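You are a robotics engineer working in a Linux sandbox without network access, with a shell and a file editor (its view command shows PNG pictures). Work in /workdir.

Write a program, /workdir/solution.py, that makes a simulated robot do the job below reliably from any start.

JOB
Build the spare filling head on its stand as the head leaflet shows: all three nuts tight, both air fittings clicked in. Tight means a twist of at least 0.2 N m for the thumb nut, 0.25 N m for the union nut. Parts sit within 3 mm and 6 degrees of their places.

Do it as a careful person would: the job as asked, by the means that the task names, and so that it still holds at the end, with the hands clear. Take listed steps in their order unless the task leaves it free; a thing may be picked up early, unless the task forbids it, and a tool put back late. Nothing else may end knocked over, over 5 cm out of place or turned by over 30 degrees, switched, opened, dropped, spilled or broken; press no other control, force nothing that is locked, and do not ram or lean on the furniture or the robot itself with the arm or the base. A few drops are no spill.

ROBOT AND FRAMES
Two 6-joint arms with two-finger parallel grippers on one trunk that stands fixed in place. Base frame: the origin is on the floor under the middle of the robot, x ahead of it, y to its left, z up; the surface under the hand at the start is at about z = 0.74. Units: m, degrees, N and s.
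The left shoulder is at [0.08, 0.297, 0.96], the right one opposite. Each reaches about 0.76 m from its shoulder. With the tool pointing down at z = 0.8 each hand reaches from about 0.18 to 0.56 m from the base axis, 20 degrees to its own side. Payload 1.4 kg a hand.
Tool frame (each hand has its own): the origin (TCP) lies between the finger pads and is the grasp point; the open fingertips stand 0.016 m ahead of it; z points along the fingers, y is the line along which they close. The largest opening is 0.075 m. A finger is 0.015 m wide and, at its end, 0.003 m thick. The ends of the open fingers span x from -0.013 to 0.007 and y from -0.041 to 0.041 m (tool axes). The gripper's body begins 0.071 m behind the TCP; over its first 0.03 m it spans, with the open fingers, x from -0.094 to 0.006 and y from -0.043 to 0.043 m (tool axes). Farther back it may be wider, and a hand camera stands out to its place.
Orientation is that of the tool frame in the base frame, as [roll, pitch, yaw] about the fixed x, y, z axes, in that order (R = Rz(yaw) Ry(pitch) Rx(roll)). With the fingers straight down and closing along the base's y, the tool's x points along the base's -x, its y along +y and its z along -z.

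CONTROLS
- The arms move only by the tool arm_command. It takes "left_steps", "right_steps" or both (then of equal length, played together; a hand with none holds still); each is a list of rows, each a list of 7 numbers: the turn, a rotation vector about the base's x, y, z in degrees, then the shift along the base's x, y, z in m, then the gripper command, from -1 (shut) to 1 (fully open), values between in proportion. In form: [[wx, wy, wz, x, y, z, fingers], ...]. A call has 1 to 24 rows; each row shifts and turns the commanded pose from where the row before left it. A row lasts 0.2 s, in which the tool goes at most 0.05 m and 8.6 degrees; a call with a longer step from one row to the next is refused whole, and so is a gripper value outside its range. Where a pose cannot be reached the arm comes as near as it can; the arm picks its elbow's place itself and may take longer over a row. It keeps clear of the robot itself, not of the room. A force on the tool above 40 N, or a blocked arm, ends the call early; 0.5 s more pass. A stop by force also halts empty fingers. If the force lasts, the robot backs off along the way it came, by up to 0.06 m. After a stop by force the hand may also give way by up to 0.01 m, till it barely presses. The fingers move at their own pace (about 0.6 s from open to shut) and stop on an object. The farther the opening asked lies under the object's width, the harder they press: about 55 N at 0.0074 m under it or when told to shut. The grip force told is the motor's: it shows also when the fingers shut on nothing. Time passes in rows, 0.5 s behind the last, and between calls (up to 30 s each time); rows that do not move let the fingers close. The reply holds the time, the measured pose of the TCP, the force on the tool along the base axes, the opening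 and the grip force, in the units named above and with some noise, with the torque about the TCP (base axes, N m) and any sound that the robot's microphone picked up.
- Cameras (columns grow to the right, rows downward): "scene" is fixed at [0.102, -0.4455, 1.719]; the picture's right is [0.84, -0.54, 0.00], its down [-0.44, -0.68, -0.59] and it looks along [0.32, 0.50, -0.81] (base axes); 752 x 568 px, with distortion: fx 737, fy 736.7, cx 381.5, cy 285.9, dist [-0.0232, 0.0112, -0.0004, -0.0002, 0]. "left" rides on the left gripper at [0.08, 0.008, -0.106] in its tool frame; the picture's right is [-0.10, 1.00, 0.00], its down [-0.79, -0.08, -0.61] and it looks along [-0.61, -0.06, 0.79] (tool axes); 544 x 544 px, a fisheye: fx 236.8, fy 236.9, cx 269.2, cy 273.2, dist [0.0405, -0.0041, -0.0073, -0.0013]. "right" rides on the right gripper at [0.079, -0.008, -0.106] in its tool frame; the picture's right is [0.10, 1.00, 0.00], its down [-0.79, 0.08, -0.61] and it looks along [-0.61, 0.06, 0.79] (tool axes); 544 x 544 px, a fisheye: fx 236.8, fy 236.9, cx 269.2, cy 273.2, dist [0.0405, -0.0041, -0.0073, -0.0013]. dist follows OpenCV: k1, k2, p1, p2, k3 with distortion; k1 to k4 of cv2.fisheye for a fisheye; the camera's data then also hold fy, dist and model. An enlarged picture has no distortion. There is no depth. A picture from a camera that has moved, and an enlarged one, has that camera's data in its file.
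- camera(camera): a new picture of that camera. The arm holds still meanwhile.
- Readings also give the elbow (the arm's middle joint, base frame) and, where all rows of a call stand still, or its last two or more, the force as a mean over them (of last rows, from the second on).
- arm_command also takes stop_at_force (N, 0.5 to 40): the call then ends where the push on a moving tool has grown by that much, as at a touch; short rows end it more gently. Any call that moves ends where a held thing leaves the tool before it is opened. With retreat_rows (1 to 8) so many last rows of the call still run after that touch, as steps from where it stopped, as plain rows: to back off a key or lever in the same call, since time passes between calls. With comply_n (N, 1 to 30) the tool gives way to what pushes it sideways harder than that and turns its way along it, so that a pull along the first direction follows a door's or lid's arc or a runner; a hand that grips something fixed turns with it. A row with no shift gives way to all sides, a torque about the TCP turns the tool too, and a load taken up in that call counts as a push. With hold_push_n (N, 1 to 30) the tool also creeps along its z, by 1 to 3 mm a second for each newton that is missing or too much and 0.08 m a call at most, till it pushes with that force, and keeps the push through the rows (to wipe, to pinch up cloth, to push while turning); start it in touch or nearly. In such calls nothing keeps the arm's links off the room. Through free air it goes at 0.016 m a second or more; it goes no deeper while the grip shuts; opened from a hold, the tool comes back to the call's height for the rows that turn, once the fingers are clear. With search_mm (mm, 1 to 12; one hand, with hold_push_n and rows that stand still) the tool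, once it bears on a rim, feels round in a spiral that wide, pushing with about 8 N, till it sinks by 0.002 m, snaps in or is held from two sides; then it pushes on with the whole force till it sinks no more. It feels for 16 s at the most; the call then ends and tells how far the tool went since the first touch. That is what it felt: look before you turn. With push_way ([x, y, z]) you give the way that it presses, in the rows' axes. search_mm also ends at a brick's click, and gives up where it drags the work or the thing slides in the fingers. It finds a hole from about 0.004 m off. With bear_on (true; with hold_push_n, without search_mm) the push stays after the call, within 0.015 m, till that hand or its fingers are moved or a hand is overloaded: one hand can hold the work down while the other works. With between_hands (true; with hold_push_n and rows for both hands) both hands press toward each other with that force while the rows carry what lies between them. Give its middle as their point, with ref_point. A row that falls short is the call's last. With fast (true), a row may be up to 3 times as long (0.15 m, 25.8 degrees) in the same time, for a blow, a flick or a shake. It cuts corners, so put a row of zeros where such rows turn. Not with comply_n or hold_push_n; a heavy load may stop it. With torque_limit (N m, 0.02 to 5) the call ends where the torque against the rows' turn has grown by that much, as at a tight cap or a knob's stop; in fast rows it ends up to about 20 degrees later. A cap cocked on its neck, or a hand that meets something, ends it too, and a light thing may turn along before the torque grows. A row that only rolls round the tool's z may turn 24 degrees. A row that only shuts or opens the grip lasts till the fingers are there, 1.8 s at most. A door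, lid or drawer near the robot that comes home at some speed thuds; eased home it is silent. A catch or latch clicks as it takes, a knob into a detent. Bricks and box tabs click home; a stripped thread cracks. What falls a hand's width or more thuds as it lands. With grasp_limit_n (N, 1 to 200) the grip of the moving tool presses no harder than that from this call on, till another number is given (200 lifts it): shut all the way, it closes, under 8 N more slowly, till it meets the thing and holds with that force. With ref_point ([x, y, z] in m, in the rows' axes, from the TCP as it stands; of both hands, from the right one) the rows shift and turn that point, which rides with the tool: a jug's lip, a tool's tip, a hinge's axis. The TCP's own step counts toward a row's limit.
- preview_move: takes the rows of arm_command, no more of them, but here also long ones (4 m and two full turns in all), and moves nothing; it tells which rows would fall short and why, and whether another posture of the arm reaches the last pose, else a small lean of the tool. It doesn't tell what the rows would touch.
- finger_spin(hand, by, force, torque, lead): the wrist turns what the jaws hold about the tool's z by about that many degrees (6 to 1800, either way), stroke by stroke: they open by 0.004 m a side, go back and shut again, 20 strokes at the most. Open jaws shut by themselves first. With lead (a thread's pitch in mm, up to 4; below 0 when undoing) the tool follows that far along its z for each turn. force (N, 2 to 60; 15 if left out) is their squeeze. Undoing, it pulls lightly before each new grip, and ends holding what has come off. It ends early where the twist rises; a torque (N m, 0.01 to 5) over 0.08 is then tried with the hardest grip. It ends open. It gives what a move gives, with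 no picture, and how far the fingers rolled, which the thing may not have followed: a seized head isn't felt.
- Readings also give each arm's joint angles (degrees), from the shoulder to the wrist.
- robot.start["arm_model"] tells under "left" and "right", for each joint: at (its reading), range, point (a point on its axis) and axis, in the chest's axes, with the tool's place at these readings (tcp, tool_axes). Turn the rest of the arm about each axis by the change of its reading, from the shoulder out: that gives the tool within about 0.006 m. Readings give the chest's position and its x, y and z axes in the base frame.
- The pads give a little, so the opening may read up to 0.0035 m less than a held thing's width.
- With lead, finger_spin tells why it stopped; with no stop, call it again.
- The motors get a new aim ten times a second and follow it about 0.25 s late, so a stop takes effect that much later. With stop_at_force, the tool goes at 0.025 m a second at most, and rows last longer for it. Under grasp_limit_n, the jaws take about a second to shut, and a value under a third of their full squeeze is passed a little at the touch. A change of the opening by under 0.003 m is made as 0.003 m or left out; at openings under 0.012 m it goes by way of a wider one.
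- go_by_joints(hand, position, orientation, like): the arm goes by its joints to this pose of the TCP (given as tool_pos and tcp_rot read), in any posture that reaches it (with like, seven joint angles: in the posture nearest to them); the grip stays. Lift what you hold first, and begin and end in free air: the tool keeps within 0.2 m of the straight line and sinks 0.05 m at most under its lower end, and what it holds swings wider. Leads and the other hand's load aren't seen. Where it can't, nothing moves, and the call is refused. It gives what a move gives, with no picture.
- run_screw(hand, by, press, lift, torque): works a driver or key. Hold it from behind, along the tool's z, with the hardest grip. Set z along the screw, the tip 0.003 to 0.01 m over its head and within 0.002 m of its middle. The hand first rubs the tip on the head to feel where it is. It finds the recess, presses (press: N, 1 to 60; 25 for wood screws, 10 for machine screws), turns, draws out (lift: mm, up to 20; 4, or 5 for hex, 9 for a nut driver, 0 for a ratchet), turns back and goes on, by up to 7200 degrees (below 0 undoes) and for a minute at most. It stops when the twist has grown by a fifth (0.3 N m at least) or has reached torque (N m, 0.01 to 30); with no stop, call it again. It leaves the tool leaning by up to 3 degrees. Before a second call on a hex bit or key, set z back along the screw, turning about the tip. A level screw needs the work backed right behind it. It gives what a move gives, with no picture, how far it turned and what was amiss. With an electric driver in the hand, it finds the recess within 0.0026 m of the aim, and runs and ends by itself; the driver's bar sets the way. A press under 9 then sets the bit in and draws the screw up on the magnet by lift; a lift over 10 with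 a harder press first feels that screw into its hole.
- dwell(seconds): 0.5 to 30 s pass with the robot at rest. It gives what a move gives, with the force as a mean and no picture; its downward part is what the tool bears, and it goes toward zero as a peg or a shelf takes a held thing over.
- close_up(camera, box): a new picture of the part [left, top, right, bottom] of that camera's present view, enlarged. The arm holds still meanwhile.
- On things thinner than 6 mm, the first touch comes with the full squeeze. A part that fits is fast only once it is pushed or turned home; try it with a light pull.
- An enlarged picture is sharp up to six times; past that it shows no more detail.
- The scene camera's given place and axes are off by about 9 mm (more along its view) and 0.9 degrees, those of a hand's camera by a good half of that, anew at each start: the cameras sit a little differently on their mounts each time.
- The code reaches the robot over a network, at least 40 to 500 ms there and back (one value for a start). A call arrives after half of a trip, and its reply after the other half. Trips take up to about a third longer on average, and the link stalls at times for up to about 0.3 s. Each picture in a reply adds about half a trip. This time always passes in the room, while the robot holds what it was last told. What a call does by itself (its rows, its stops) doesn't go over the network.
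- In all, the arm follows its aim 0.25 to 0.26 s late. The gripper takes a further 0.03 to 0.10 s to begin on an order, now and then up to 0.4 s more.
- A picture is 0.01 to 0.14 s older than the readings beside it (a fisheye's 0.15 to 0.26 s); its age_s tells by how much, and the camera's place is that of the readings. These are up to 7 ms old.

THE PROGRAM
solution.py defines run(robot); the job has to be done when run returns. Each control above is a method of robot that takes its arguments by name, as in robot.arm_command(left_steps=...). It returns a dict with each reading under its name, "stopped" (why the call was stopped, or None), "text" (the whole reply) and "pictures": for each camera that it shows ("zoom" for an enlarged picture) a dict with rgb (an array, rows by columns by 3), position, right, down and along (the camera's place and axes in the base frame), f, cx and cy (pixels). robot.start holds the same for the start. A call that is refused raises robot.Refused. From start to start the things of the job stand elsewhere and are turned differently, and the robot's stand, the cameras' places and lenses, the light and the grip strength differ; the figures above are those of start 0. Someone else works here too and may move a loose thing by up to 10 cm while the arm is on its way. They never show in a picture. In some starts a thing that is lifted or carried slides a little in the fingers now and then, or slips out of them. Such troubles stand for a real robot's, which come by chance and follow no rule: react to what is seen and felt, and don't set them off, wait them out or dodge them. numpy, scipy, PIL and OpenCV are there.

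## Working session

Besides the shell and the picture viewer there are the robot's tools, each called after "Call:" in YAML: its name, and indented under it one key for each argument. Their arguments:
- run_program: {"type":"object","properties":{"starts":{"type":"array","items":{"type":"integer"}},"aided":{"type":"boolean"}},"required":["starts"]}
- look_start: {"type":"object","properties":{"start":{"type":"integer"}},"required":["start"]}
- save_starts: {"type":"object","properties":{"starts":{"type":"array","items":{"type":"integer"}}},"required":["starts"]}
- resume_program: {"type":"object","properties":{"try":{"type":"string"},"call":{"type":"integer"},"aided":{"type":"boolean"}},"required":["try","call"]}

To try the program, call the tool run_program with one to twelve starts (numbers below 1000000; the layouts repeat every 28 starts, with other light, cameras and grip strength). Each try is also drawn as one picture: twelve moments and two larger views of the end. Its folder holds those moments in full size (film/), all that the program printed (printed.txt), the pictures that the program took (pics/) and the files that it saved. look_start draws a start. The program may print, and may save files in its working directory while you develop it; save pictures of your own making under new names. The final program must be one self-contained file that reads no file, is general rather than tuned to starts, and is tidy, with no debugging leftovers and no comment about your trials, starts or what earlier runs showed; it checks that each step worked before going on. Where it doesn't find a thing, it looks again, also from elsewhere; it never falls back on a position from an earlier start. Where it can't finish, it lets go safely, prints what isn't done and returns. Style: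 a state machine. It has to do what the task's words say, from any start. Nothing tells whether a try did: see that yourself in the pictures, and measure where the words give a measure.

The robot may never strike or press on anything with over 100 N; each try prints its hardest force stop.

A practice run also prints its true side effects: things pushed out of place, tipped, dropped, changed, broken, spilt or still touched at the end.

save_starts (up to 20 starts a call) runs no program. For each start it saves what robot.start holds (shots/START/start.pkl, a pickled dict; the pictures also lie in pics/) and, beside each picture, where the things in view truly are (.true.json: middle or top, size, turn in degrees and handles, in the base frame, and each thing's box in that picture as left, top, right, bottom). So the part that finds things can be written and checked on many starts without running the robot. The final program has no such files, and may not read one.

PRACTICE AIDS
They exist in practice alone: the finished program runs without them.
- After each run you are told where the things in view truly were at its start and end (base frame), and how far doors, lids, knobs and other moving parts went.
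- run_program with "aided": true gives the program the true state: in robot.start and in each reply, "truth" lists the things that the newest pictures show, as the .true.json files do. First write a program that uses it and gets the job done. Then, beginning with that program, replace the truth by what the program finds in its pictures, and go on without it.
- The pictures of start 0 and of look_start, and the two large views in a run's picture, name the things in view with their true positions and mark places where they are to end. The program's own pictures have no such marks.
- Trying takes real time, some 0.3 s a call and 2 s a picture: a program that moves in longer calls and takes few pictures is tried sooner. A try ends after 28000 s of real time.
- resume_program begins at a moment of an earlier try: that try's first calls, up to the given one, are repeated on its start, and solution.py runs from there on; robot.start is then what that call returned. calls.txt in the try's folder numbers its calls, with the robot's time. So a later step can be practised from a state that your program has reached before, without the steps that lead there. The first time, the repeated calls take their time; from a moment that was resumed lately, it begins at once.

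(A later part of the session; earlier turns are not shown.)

```bash
cd /workdir && cat src/c_models.py src/c_robot.py
```

```text
# --------------------------------------------------------------------------
# The bench and the parts (mm). World axes: the origin is on the table under
# the middle of the stand, x runs along it to the valve's end, z is up.
# --------------------------------------------------------------------------

NOTHING, BEIGE, GREY, SLATE, STEEL, LIGHT, WHITE, BLACK, NAVY, BLUE, RED, OCHRE, YELLOW, BROWN, DARK, PRINT = range(16)
POST_X, VALVE_X, WINDOW_X, EYE_X = 115, 35, -36, -80
PLATE_TOP = 100


def rod(radius, bottom, top, paint, at=(0, 0)):
    return Lathe([(0, bottom, paint), (radius, bottom), (radius, top), (0, top)], at)


def ring(inner, outer, height, paint):
    return Lathe([(inner, 0, paint), (outer, 0), (outer, height), (inner, height)])


def box(xs, ys, zs):
    return list(itertools.product(xs, ys, zs))


def fitting(spigot, collar, paint):
    return Shape(Lathe([(0, 0, STEEL), (spigot - 1, 0), (spigot, 1), (spigot, 9), (collar, 9), (collar, 13.5),
                        (collar - 0.7, 13.5, paint), (collar - 0.7, 28.5, SLATE), (collar - 0.6, 31),
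                        (2, 31, DARK), (2, 20), (0, 20)]))


TABLE = Shape(Slab(np.array([[1300, 430], [-428, 430], [-428, -269.5], [1300, -269.5]]), 0, 0, BEIGE))
STAND = Shape(Slab(rectangle(279.5, 100, 8), 0, 8, GREY),
              Slab(rectangle(93.5, 68, 4, (VALVE_X, 0)), 8, 13, BLACK, [rectangle(81.7, 56, 0, (VALVE_X, 0))]),
              Slab(rectangle(70, 16, 0, (-59.6, -35.6)), 8.2, 8.2, YELLOW),
              *[rod(4.5, 8, 10.5, STEEL, (x, y)) for x in (-128, 128) for y in (-38, 38)])
POST = Shape(Lathe([(0, 8, STEEL), (14.2, 8), (14.2, 12), (9.9, 12), (9.9, 78), (3.95, 78), (3.95, 113),
                    (2.8, 114.2), (0, 114.2)]))
HOLDER = Shape(Slab(rectangle(130, 240, 6), 0, 22, SLATE, [rectangle(33, 29, 0, (30, 0))],
                    [(-35, 85, 11.2), (35, 85, 9), (-35, -85, 6.3), (35, -85, 4.3), (-40, 0, 3.3)]))
REST = Shape(*[Slab(rectangle(7, 60, 0, (x, 0)), 0, 8, LIGHT) for x in (-12, 12)], Slab(rectangle(17, 10), 0, 4, LIGHT))
LEAFLET_EDGES = Shape(Wire([(-210.5, 0, 2), (210.5, 0, 2), (210.5, 151, 263), (-210.5, 151, 263), (-210.5, 0, 2)]))
LEAFLET = Shape(Hull(box((-211, 211), (0, 6), (0,)) + box((-211, 211), (152, 156), (263,)), PRINT),
                Hull(box((-211, 211), (2, 200), (0, 2)), PRINT))
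SURROUNDINGS = Shape(Hull(box((-428, 1300), (-269.5, 430), (-300, 0)), NOTHING),
                     Hull(box((-1400, -470), (-38, 450), (-700, 1300)), NOTHING),
                     Hull(box((560, 1000), (-200, 420), (0, 120)), NOTHING),
                     Hull(box((-1400, 1400), (428, 500), (-700, 1300)), NOTHING))

BUFFER = Shape(ring(4.5, 11, 12, BLACK))
DISH = Shape(Slab(rectangle(80, 54, 5), 0, 18, NAVY, [rectangle(76.4, 50.4, 3.2)]),
             Hull(box((-38.2, 38.2), (-25.2, 25.2), (0, 2)), NAVY))
PLATE = Shape(Slab(rectangle(260, 60, 5), 0, 10, LIGHT, [rectangle(33, 29, 0, (WINDOW_X, 0))],
                   [(POST_X, 0, 4.5), (-POST_X, 0, 4.5), (EYE_X, 0, 6.3), (VALVE_X, 0, 24.9)]),
              *[rod(2.3, 10, 16.7, STEEL, (VALVE_X + x, 0)) for x in (-32, 32)])
THUMB_NUT = Shape(Lathe([(4.2, 0, OCHRE), (7.5, 0), (7.5, 7.4), (12.9, 7.4), (12.9, 19.9), (4.2, 19.9, DARK)]))
VALVE_BODY = Shape(Lathe([(11.3, 0, STEEL), (23, 0), (24.4, 1.5), (24.4, 54.5), (28, 54.5), (28, 58.3), (24.4, 58.3),
                          (24.4, 78.8), (21, 78.8, DARK), (21, 4), (11.3, 4)]),
                   *[Slab(rectangle(14, 22.2, 0, (side * 31.4, 0)), 54.5, 62.5, STEEL, [], [(side * 32.2, 0, 3)])
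                     for side in (-1, 1)])
LINER = Shape(Lathe([(6, 0, WHITE), (9, 0), (10.5, 2), (10.5, 16), (19, 16), (20.4, 18), (20.4, 103),
                     (15, 103, LIGHT), (15, 30), (6, 20)]))
STEM = Shape(Lathe([(0, 0, STEEL), (7.7, 0), (8.7, 1), (8.7, 26), (5, 26), (5, 56.2), (14.2, 56.2), (14.2, 59.6),
                    (5, 59.6), (5, 96.8), (3.8, 98), (0, 98)]))
GASKET = Shape(ring(21, 24.4, 5, RED))
SPRING = Shape(ring(10.4, 12.4, 25.5, STEEL))
CYLINDER = Shape(Lathe([(0, 10, LIGHT), (21, 10), (21, 0), (24.5, 0), (24.5, 14), (20, 14), (20, 22, NAVY),
                        (20, 34, LIGHT), (20, 48), (4.3, 48), (4.3, 38), (0, 38)]))
UNION_NUT = Shape(Lathe([(25, 0, STEEL), (29.2, 0), (29.2, 30.7), (28.6, 33.8), (20.5, 33.8), (20.5, 30.5),
                         (25, 30.5)]))
PHOTO_EYE = Shape(Lathe([(0, 0, STEEL), (5, 0), (5.9, 1), (5.9, 20), (8.3, 20), (8.3, 23.7), (7.35, 23.7, YELLOW),
                         (7.35, 43.8), (5.5, 45.9), (0, 45.9)]))
CAP_GRIPPER = Shape(Slab(rectangle(42, 38), 58.8, 63.3, LIGHT), Slab(rectangle(31.8, 27.8), 22, 58.8, LIGHT),
                    Slab(rectangle(31.8, 27.8), 63.3, 80, LIGHT, [], [(0, 0, 3.3)]),
                    *[Slab(rectangle(10.7, 22, 0, (x, 0)), 0, 22, BROWN) for x in (-9.7, 9.7)])
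BLACK_FITTING = fitting(2.9, 7, BLACK)
BLUE_FITTING = fitting(3.9, 8, BLUE)


# --------------------------------------------------------------------------
# The robot's own shape (tool axes, mm)
# --------------------------------------------------------------------------

def finger_section(z):
    """At height z: the finger's far edge in x, and its thickness."""
    heights = [-72, -58, -44, -30, -11, 12, 16]
    return np.interp(z, heights, [-95, -95, -63, -48, -30, -9.5, -5.5]), np.interp(z, heights, [30, 30, 21, 15.5, 7.6, 3.5, 3])


def finger_shape(side):
    def rim(z):
        far, thick = finger_section(z)
        return box((far - 1.2, 7.5), (-0.3 * side, (thick + 1) * side), (z + 1.2 * (z > 15),))
    return Shape(*[Hull(sum(map(rim, heights), []), DARK) for heights in ((16, -11), (-11, -44), (-44, -58, -72))])


def finger_balls():
    """Points on a finger, each with the distance that it should keep."""
    points = []
    for z in (16, 11, 5, -2, -11, -21, -32, -45, -58):
        far, thick = finger_section(z)
        for x in np.linspace(far, 6, 2 + int((6 - far) / (11 - z / 5))):
            points += [(x, y, z, 2.5 - z / 30) for y in np.linspace(0, thick, 2 + int(thick / 16))]
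    return np.array(points) * MM


def balls(radius, a, b=None):
    """Rows of a centre and a radius that fill the way from a to b."""
    count = 1 if b is None else 2 + int(norm(np.subtract(a, b)) / radius)
    return np.hstack([np.linspace(a, a if b is None else b, count), np.full((count, 1), radius)]) * MM


FINGERS = {side: finger_shape(side) for side in (1, -1)}
FINGER_LINES = ([(6, 0.2, 15.7), (6, 2.2, 15.7)], [(5.5, 3.15, 14), (5.5, 7.55, -11), (5.5, 22.8, -48)],
                [(5, 0.1, 16), (-4, 0.1, 16)], [(-9.2, 0.1, 12), (-18.2, 0.1, 1.4), (-47.5, 2.2, -30)])
FINGER_EDGES = {side: Shape(Wire(*[np.array(line) * (1, side, 1) for line in FINGER_LINES])) for side in (1, -1)}
FINGER_BALLS = finger_balls()
PAD = np.array([0, 0, 11.5]) * MM
PALM = Shape(Hull(box((-97, 8), (-47, 47), (-70, -98)), DARK), rod(32, -200, -98, DARK, (-44, 0)))
CAMERA = Shape(Hull(box((-16, 76), (-14, 14), (-116, -132)), DARK), Hull(box((70, 108), (-24, 24), (-102, -140)), DARK))
UPPER_ARM = Shape(Hull(box((-42, 42), (-48, 48), (-45, 305)), LIGHT))
FOREARM = Shape(Hull(box((-35, 35), (-42, 42), (-35, 35)) + box((20, 80), (-42, 42), (25, 95)), DARK),
                Hull(box((60, 282), (-42, 42), (25, 95)), LIGHT))
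WRIST = Shape(Hull(box((0, 108), (-40, 40), (-36, 104)), DARK))
HAND_BALLS = np.vstack([balls(14, (x, -34, -84), (x, 34, -84)) for x in (-84, -64, -44, -24, -4)]
                       + [balls(31, (-44, 0, -110), (-44, 0, -185)), balls(18, (-82, 0, -105)),
                          balls(10, (0, 0, -125), (70, 0, -123)), balls(17, (89, -9, -121), (89, 9, -121))])
TRUNK = Shape(Hull(box((-60, 160), (-460, 460), (835, 890)), DARK), *[rod(48, 890, 1000, DARK, (65, y)) for y in (-298, 298)])
LINK_BALLS = [balls(48, (0, 0, 200), (0, 0, 264)), balls(42, (40, 0, 55), (245, 0, 60)), balls(38, (74, 0, 0), (74, 0, 72))]


def arm_bodies(frames, opening, with_camera=True):
    """The bodies of an arm with these link frames, as they hide things in pictures."""
    T = frames[-1]
    fingers = [Body(shape, T @ pose(EY * side * opening / 2)) for side, shape in FINGERS.items()]
    links = [Body(shape, frame) for shape, frame in zip((UPPER_ARM, FOREARM, WRIST, PALM), frames)]
    return fingers + links + [Body(CAMERA, T)] * with_camera


def both_fingers(opening):
    one = FINGER_BALLS + [0, opening / 2, 0, 0]
    return np.vstack([one, one * [1, -1, 1, 1]])


def arm_balls(frames, opening, load=()):
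    """Centres and radii of balls that hold an arm and its margins, for stacks of link frames."""
    hand = np.vstack([both_fingers(opening), HAND_BALLS + [0, 0, 0, 4 * MM], *load])
    groups = [link + [0, 0, 0, 10 * MM] for link in LINK_BALLS] + [hand]
    return (np.concatenate([apply_each(frame, group[:, :3]) for frame, group in zip(frames, groups)], 1),
            np.concatenate([group[:, 3] for group in groups]))
```

View /workdir/dev/leaf.png

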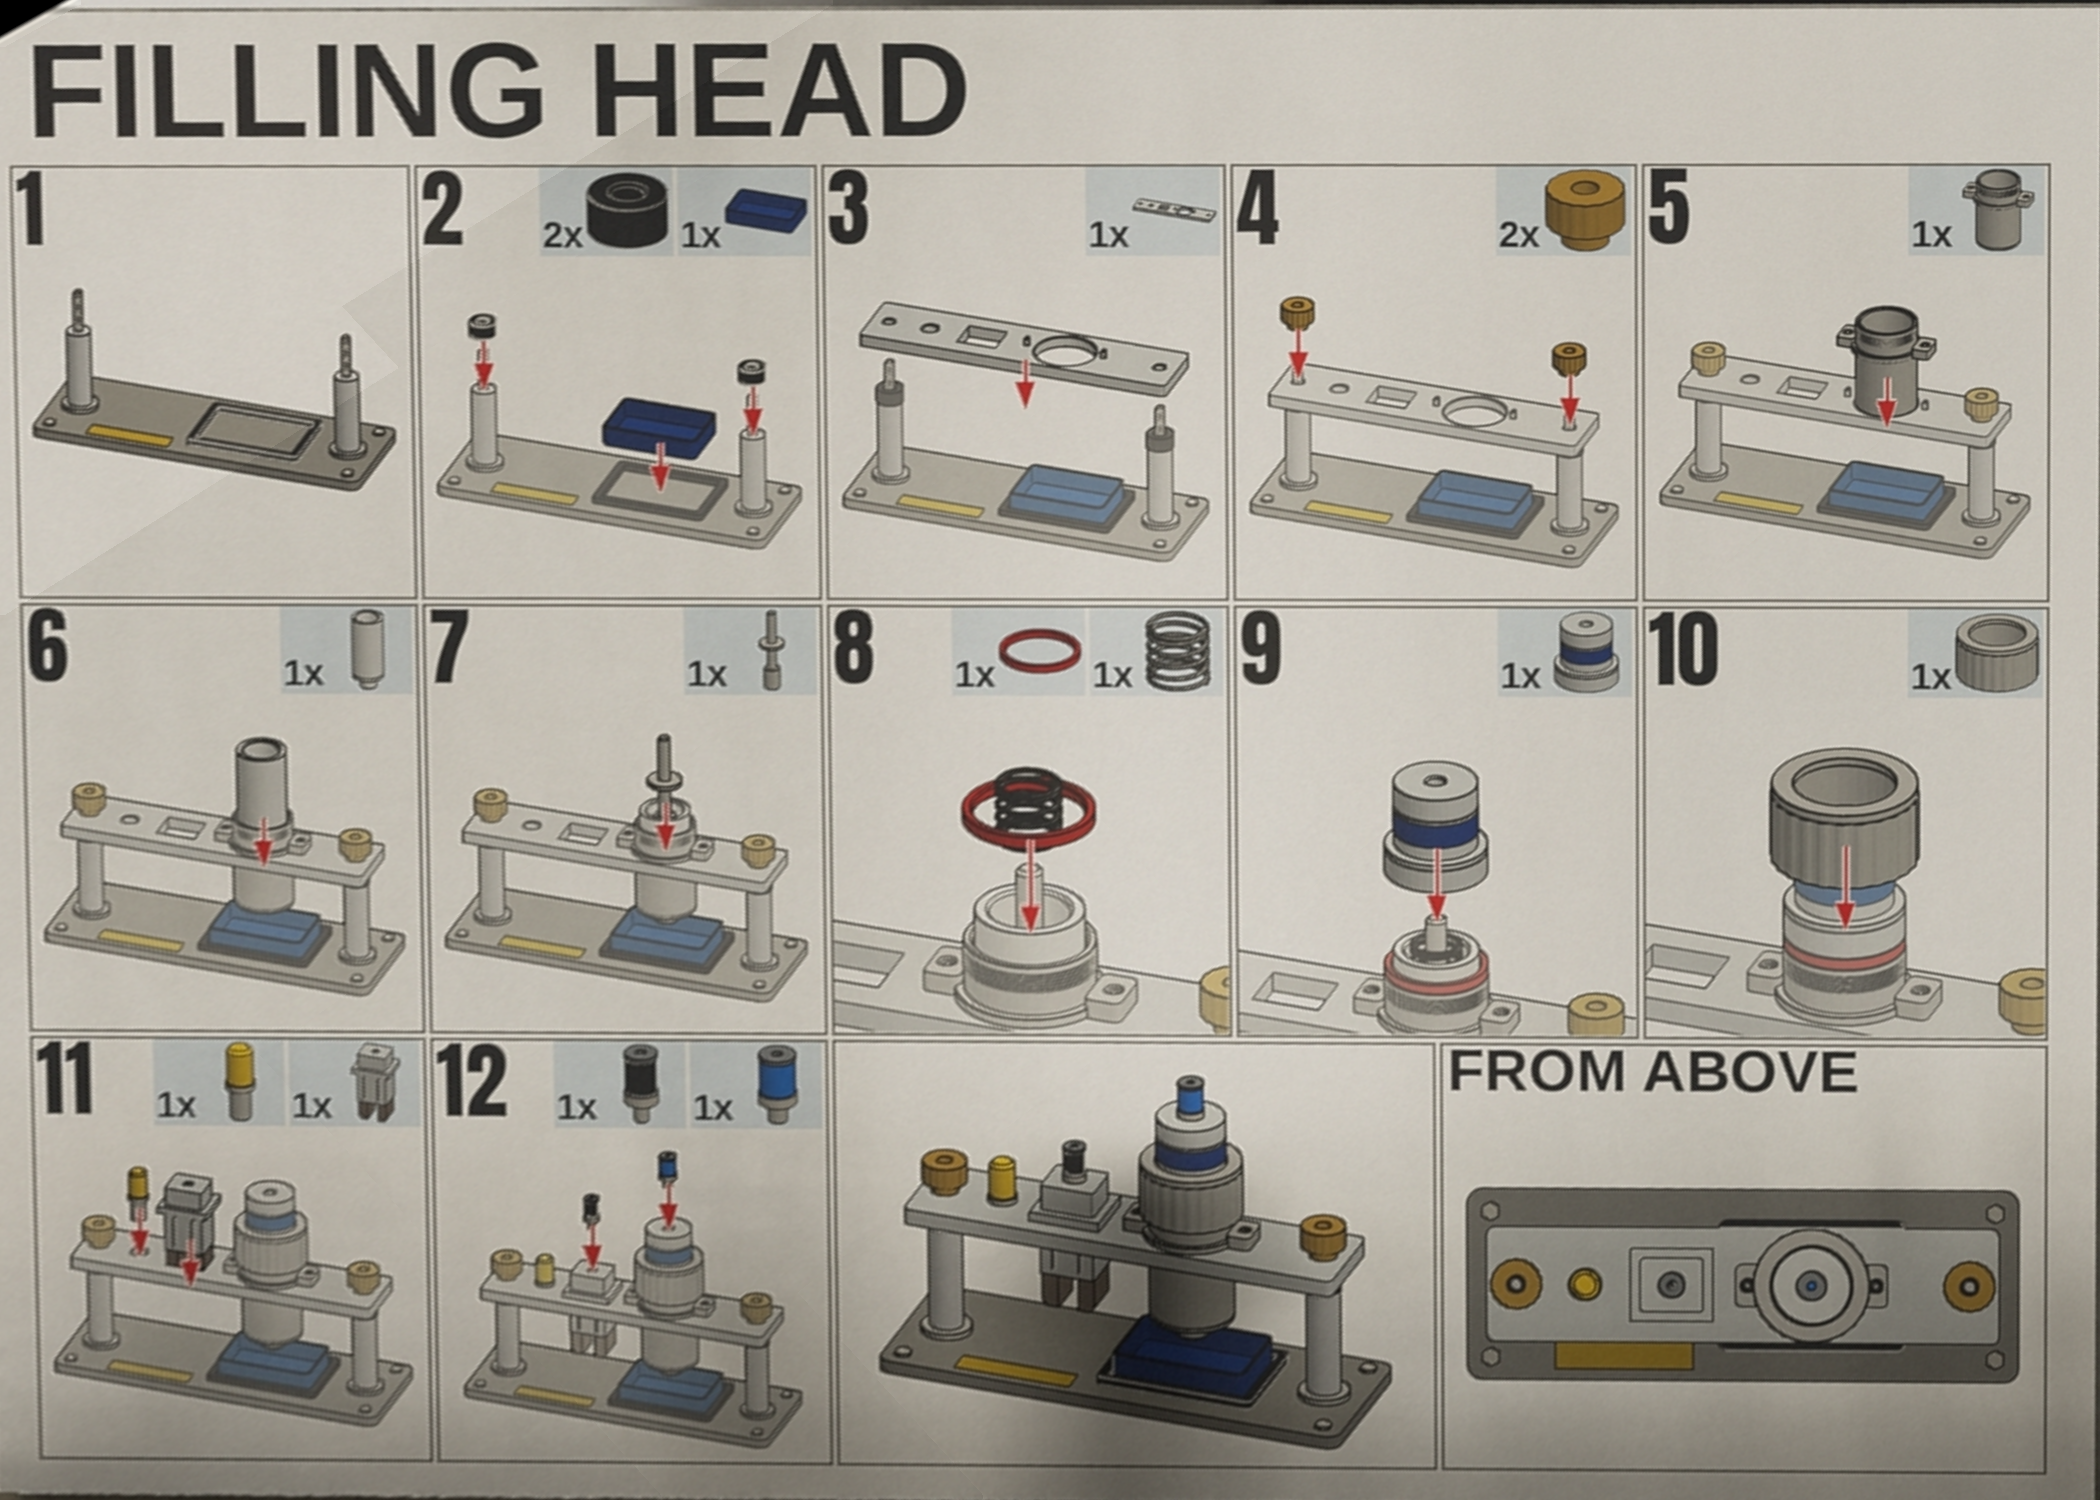

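```bash
cd /workdir && cat src/d_view.py src/e_calib.py
```

```text
# --------------------------------------------------------------------------
# Pictures, and the fitting of edges to them
# --------------------------------------------------------------------------

class Lens:
    """Maps between camera axes (right, down, along) and pixels."""

    def __init__(self, picture):
        self.focus = np.array([picture["f"], picture.get("fy", picture["f"])])
        self.centre = np.array([picture["cx"], picture["cy"]])
        self.size = np.array(picture["rgb"].shape[1::-1])
        self.fisheye = picture.get("model") == "fisheye"
        self.dist = np.array(picture.get("dist", np.zeros(5)))

    def bend(self, flat):
        square = (flat ** 2).sum(-1, keepdims=True) + 1e-18
        k = self.dist
        if self.fisheye:
            angle = np.arctan(np.sqrt(square))
            return flat * angle * np.polyval([*k[::-1], 1], angle ** 2) / np.sqrt(square)
        skew = 2 * flat * (flat @ k[[3, 2]])[..., None] + square * k[[3, 2]]
        return flat * np.polyval([k[4], k[1], k[0], 1], square) + skew

    def pixels(self, points):
        return self.bend(points[..., :2] / np.maximum(points[..., 2:], 1e-4)) * self.focus + self.centre

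    def rays(self, pixels):
        bent = (np.asarray(pixels, float) - self.centre) / self.focus
        if self.fisheye:
            angles = np.linspace(0, 1.3, 200)
            radius = np.linalg.norm(bent, axis=-1, keepdims=True) + 1e-12
            radii = angles * np.polyval([*self.dist[::-1], 1], angles ** 2)
            flat = bent / radius * np.tan(np.interp(radius, radii, angles))
        else:
            flat = bent
            for _ in range(4 if self.dist.any() else 0):
                flat = flat + bent - self.bend(flat)
        return unit(np.concatenate([flat, np.ones_like(flat[..., :1])], -1))

    def covers(self, pixels, margin=2):
        inside = ((pixels >= margin) & (pixels <= self.size - 1 - margin)).all(-1)
        if self.fisheye:
            inside &= np.linalg.norm(pixels - self.size / 2, axis=-1) < self.size[0] / 2 - margin - 6
        return inside


class View:
    """A picture with the best estimate T of its camera's pose."""
    TONE = np.log(np.arange(256, dtype=np.float32) + 25)

    def __init__(self, picture):
        self.rgb, self.lens = picture["rgb"], Lens(picture)
        axes = np.array([picture["right"], picture["down"], picture["along"]]).T
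        self.told = pose(picture["position"], Rotation.from_matrix(axes).as_matrix())
        self.T = self.told
        self.screens = []

    @property
    def eye(self):
        return self.T[:3, 3]

    def pixels(self, points):
        return self.lens.pixels((points - self.eye) @ self.T[:3, :3])

    def rays(self, pixels):
        return self.lens.rays(pixels) @ self.T[:3, :3].T

    def on_level(self, pixels, z):
        rays = self.rays(pixels)
        return self.eye + rays * (z - self.eye[2]) / np.minimum(rays[..., 2:], -1e-3)

    def pixel_size(self, point):
        return norm(point - self.eye) / self.lens.focus[0]

    def tone(self):
        return cv2.GaussianBlur(self.TONE[self.rgb], (0, 0), 0.7)

    def edges(self, body, others=(), spacing=4):
        """The visible edge samples of a body, in its own axes."""
        step = 2 ** (round(2 * math.log2(spacing * self.pixel_size(body.middle))) / 2)
        samples = body.shape.edges(apply(inv(body.T), self.eye), step)
        samples = samples[self.lens.covers(self.pixels(apply(body.T, samples[:, :3])))]
        screens = [body] + [b for b in [*others, *self.screens] if b is not body]
        return samples[in_sight(apply(body.T, samples[:, :3]), self.eye, screens)]

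    def draw(self, T, samples):
        """Points, pixels and pixel normals of edge samples of a body at pose T."""
        points = apply(T, samples[:, :3])
        pixels = self.pixels(points)
        along = unit(self.pixels(points + 1e-5 * samples[:, 3:] @ T[:3, :3].T) - pixels)
        return points, pixels, along[:, ::-1] * [1, -1]

    def contrast(self, pixels, normals, reach):
        """Strength of the edges met along each normal, at offsets of -reach to reach pixels."""
        offsets = np.arange(-reach - 1, reach + 2)[None, :, None]
        line = pixels[:, None] + offsets * normals[:, None]
        aside = 1.3 * normals[:, None, ::-1] * [1, -1]
        left, right = sample(self.tone, line + aside), sample(self.tone, line - aside)
        mean = (left + right + sample(self.tone, line)) / 3
        across = np.linalg.norm(mean[:, 2:] - mean[:, :-2], axis=-1) / 2
        return np.maximum(across - np.linalg.norm(left - right, axis=-1)[:, 1:-1] / 4, 0)

    def nearest_edges(self, pixels, normals, reach):
        """Offset along each normal to the likeliest edge, and a weight from 0 to 1."""
        span = math.ceil(reach) + 1
        strength = self.contrast(pixels, normals, span)
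        before, here, after = strength[:, :-2], strength[:, 1:-1], strength[:, 2:]
        offsets = np.arange(1 - span, span) + 0.5 * (after - before) / np.maximum(2 * here - before - after, 1e-6)
        merit = here / (here + 0.05) * np.exp(-np.minimum(offsets / reach, 9) ** 2)
        merit *= (here >= before) & (here > after) & (here > 0.012)
        best = np.arange(len(pixels)), merit.argmax(1)
        found = (merit[best] > 0) & self.lens.covers(pixels)
        return offsets[best] * found, here[best] ** 2 / (here[best] ** 2 + 0.03 ** 2) * found

    def grain(self, shrink):
        """Edge direction at each pixel of the shrunk picture, as a doubled angle."""
        tone = cv2.resize(self.tone, None, fx=1 / shrink, fy=1 / shrink, interpolation=cv2.INTER_AREA)
        gx, gy = (cv2.Scharr(tone, cv2.CV_32F, *order, scale=1 / 32) for order in ((1, 0), (0, 1)))
        xx, yy, xy = (cv2.transform(a * b, np.ones((1, 3))) for a, b in ((gx, gx), (gy, gy), (gx, gy)))
        energy = xx + yy
        scale = 0.7 * energy + 0.3 * cv2.dilate(energy, np.ones((3, 3))) + 0.03 ** 2
        return np.dstack([(xx - yy) / scale, 2 * xy / scale])


def sample(image, pixels):
    """Interpolated values at an array of rows of pixels."""
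    return cv2.remap(image, pixels.astype(np.float32), None, cv2.INTER_LINEAR, borderMode=cv2.BORDER_REPLICATE)


def doubled(normals):
    x, y = normals[..., 0], normals[..., 1]
    return np.stack([x * x - y * y, 2 * x * y], -1)


def slide(image, pixels, values, reach):
    """Sum of values times the image under them, for every shift of the pixels up to reach."""
    spots = np.rint(pixels).astype(int)
    low, high = spots.min(0), spots.max(0)
    stencil = np.zeros((*(high - low + 1)[::-1], values.shape[1]), np.float32)
    np.add.at(stencil, tuple((spots - low).T[::-1]), values)
    move = np.float32([[1, 0, reach - low[0]], [0, 1, reach - low[1]]])
    area = cv2.warpAffine(image, move, tuple(map(int, high - low + 1 + 2 * reach)), flags=cv2.INTER_NEAREST)
    return cv2.matchTemplate(area, stencil, cv2.TM_CCORR)


def pixel_rates(view, points, about):
    """Change of the points' pixels with a twist (a shift, and a turn about a point)."""
    here = view.pixels(points)
    rate = np.stack([view.pixels(points + 1e-5 * axis) - here for axis in np.eye(3)], 2) / 1e-5
    return np.concatenate([rate, np.cross((points - about)[:, None], rate)], 2)


def motion(twist, about):
    return shifted(turned(np.eye(4), twist[3:], about), twist[:3])


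def twists(shifts=(), turns=()):
    """One twist a row, from lists of shifts and turns."""
    return np.array([[*s, 0, 0, 0] for s in shifts] + [[0, 0, 0, *t] for t in turns], float)


class Match:
    """Finds the rigid motion M of some bodies that lays their edges on those in some views."""

    def __init__(self, views, bodies, others=(), about=None, spacing=5):
        self.views, self.bodies, self.others, self.spacing = views, bodies, others, spacing
        self.about = bodies[0].middle if about is None else about
        self.twist, self.score, self.support, self.information = np.zeros(6), 0.0, 0.0, np.zeros((6, 6))
        self.collect()

    @property
    def M(self):
        return motion(self.twist, self.about)

    def collect(self):
        now = [Body(body.shape, self.M @ body.T) for body in self.bodies]
        around = now + [body for body in self.others if body not in self.bodies]
        self.samples = []
        for view in self.views:
            rows = [(view.edges(body, around, self.spacing), was.T) for body, was in zip(now, self.bodies)]
            rows = np.vstack([np.hstack([apply(T, s[:, :3]), s[:, 3:] @ T[:3, :3].T]) for s, T in rows])
            if len(rows) >= 8:
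                self.samples.append((view, rows))
        self.count = sum(len(rows) for _, rows in self.samples)

    def search(self, ranges, grain=3.0):
        """Tries a grid of motions within the ranges (one twist a row) and takes the best."""
        if not self.samples:
            return self
        drawn = [(view, *view.draw(self.M, rows[::len(rows) // 400 + 1])) for view, rows in self.samples]
        rates = [pixel_rates(view, points, self.about + self.twist[:3]) @ ranges.T for view, points, _, _ in drawn]
        spans = np.array([np.sqrt((rate ** 2).sum(1).mean(0)) for rate in rates])
        counts = np.maximum(spans.max(0) / grain, 0.5)
        counts = np.ceil(counts * min(1, (4000 / np.prod(2 * counts + 1)) ** (1 / len(counts)))).astype(int)
        grid = np.stack(np.meshgrid(*[np.linspace(-1, 1, 2 * n + 1) for n in counts]), -1).reshape(-1, len(counts))
        total = -0.03 * (grid ** 2).mean(1)
        for (view, _, pixels, normals), rate, span in zip(drawn, rates, spans):
            shrink = max(1, round((span / counts).max() / 1.7))
            field = cv2.GaussianBlur(view.grain(shrink), (0, 0), 0.7)
            tried = pixels + (grid @ rate.reshape(-1, len(counts)).T).reshape(len(grid), -1, 2)
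            found = sample(field, (tried + 0.5) / shrink - 0.5).reshape(len(grid), -1)
            total = total + found @ doubled(normals).ravel() / sum(len(row[2]) for row in drawn)
        self.twist = self.twist + grid[total.argmax()] @ ranges
        self.score = total.max()
        self.collect()
        return self

    def refine(self, spread, reaches=(5, 3, 2, 1.5)):
        """Least squares from here, the motion being expected within spread (one twist a row)."""
        for reach in reaches if self.samples else ():
            rates, misses, weights = [], [], []
            for view, rows in self.samples:
                points, pixels, normals = view.draw(self.M, rows)
                noise = math.hypot(1, 0.25 * MM / view.pixel_size(points.mean(0)))
                miss, weight = view.nearest_edges(pixels, normals, reach * math.sqrt(noise))
                rate = pixel_rates(view, points, self.about + self.twist[:3])
                rates.append(np.einsum("ni,nij->nj", normals, rate) / noise)
                misses.append(miss / noise)
                weights.append(weight)
            rates, misses, weights = np.vstack(rates), np.concatenate(misses), np.concatenate(weights)
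            wanted, A = misses + rates @ self.twist, rates @ spread.T
            for scale in (reach / 2, reach / 3, reach / 4):
                trust = weights / (1 + ((wanted - rates @ self.twist) / scale) ** 2)
                normal = (A.T * trust) @ A + np.eye(len(spread))
                self.twist = np.linalg.solve(normal, (A.T * trust) @ wanted) @ spread
            self.information = (rates.T * trust) @ rates
            self.support = float(np.mean(weights * (abs(wanted - rates @ self.twist) < 0.7)))
        return self

    def fit(self, spread):
        """Searches the ways within spread that show most in the views, then refines."""
        if not self.samples:
            return self
        drawn = [(view, *view.draw(self.M, rows)) for view, rows in self.samples]
        A = np.vstack([np.einsum("ni,nij->nj", normals, pixel_rates(view, points, self.about))
                       for view, points, _, normals in drawn]) @ spread.T
        _, sizes, ways = np.linalg.svd(A / math.sqrt(len(A)), full_matrices=False)
        if sizes[0] > 1.5:
            self.search(3 * ways[:3] @ spread, grain=2.0)
        if sizes[0] > 5:
            self.search((ways * np.minimum(3, max(4, sizes[0] / 2) / sizes)[:, None])[:4] @ spread, grain=1.5)
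        return self.refine(2 * spread, (5, 4, 3, 2, 1.5))


# --------------------------------------------------------------------------
# Where the arms truly are, learnt from every picture of the bench
# --------------------------------------------------------------------------

def carry(offset):
    """Turns a twist about a point into the same twist about that point plus offset."""
    A = np.eye(6)
    A[:3, 3:] = np.cross(np.eye(3), offset).T
    return A


def root(covariance):
    """Twists, one a row, that span this covariance."""
    values, vectors = np.linalg.eigh(covariance)
    return (vectors * np.sqrt(np.maximum(values, 0))).T


class Calibration:
    """Estimates the base's place at the bench and, for each arm, the joints' offsets and sag."""
    BASE = [20 * MM, 20 * MM, 1.5 * MM, 1.5 * DEG]
    ARM = [*np.array([0.8, 1, 2, 3, 3, 3.5, 0, 1.5, 1, 0.5, 0.5, 0]) * DEG, *[MM] * 3, *[0.4 * DEG] * 3]
    PRIOR = np.array(BASE + ARM + ARM)
    SCATTER = np.diag([0.6 * MM] * 3 + [0.15 * DEG] * 3) ** 2

    def __init__(self, chains, base):
        self.chains = chains
        self.begin(base)

    def begin(self, base):
        self.first_base, self.sightings, self.covariance = base, [], np.eye(len(self.PRIOR))
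        self.adopt(np.zeros(len(self.PRIOR)))

    def adopt(self, state):
        self.state, values = state, state * self.PRIOR
        self.base = pose(values[:3], rot(EZ * values[3])) @ self.first_base
        arms = dict(zip(HANDS, values[4:].reshape(2, 3, 6)))
        self.offsets = {hand: arm[0] for hand, arm in arms.items()}
        self.sag = {hand: arm[1] for hand, arm in arms.items()}
        self.flange = {hand: motion(arm[2], np.zeros(3)) for hand, arm in arms.items()}

    @staticmethod
    def levers(q):
        upper, fore, slope = np.moveaxis(np.cumsum(q[..., 1:4], -1), -1, 0)
        elbow = np.cos(fore - 14 * DEG) + 0.4 * np.cos(slope) - 1
        return np.stack([0 * upper, 0.26 * (np.sin(upper) + elbow), elbow, np.cos(slope),
                         np.sin(q[..., 4]) * np.sin(slope), 0 * upper], -1)

    def error(self, hand, q):
        return self.offsets[hand] + self.sag[hand] * self.levers(q)

    def frames(self, hand, q):
        *links, tool = self.chains[hand].frames(q + self.error(hand, q))
        return [self.base @ frame for frame in (*links, tool @ self.flange[hand])]

    def jacobian(self, hand, q):
        J = self.chains[hand].jacobian(q + self.error(hand, q))
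        return np.vstack([self.base[:3, :3] @ J[:3], self.base[:3, :3] @ J[3:]])

    def solve(self, hand, T):
        true = self.chains[hand].solve(inv(self.base) @ T @ inv(self.flange[hand]))
        return true - self.error(hand, true - self.offsets[hand])

    def rates(self, hand, q):
        """The tool's pose, and how it moves with the state."""
        T, J = self.frames(hand, q)[-1], self.jacobian(hand, q)
        arm = np.hstack([J, J * self.levers(q), np.kron(np.eye(2), T[:3, :3])])
        arms = [arm * (side == hand) for side in HANDS]
        return T, np.hstack([carry(T[:3, 3])[:, [0, 1, 2, 5]], *arms]) * self.PRIOR

    def doubt(self, hand, q):
        """Covariance of the tool's pose."""
        A = self.rates(hand, q)[1]
        return A @ self.covariance @ A.T + self.SCATTER

    def learn(self, hand, q, seen, information):
        """Takes in that the tool was seen at this pose, with this information about its twist."""
        covariance = np.linalg.inv(information + np.eye(6)) + self.SCATTER
        self.sightings = self.sightings[:20] + self.sightings[20:][-50:]
        self.sightings.append((hand, q, seen, root(np.linalg.inv(covariance))))
        for turn in range(3 if len(self.sightings) < 20 else 1):
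            normal, pull = np.eye(len(self.state)), -self.state
            for side, angles, tool, whiten in self.sightings:
                T, A = self.rates(side, angles)
                A, miss = whiten @ A, whiten @ np.concatenate(gap(T, tool))
                expected = np.eye(6) + (turn == 0) * A @ self.covariance @ A.T
                trust = 1 / (1 + miss @ np.linalg.solve(expected, miss) / 20)
                normal, pull = normal + trust * A.T @ A, pull + trust * A.T @ miss
            self.covariance = np.linalg.inv(normal)
            self.adopt(self.state + self.covariance @ pull)
```

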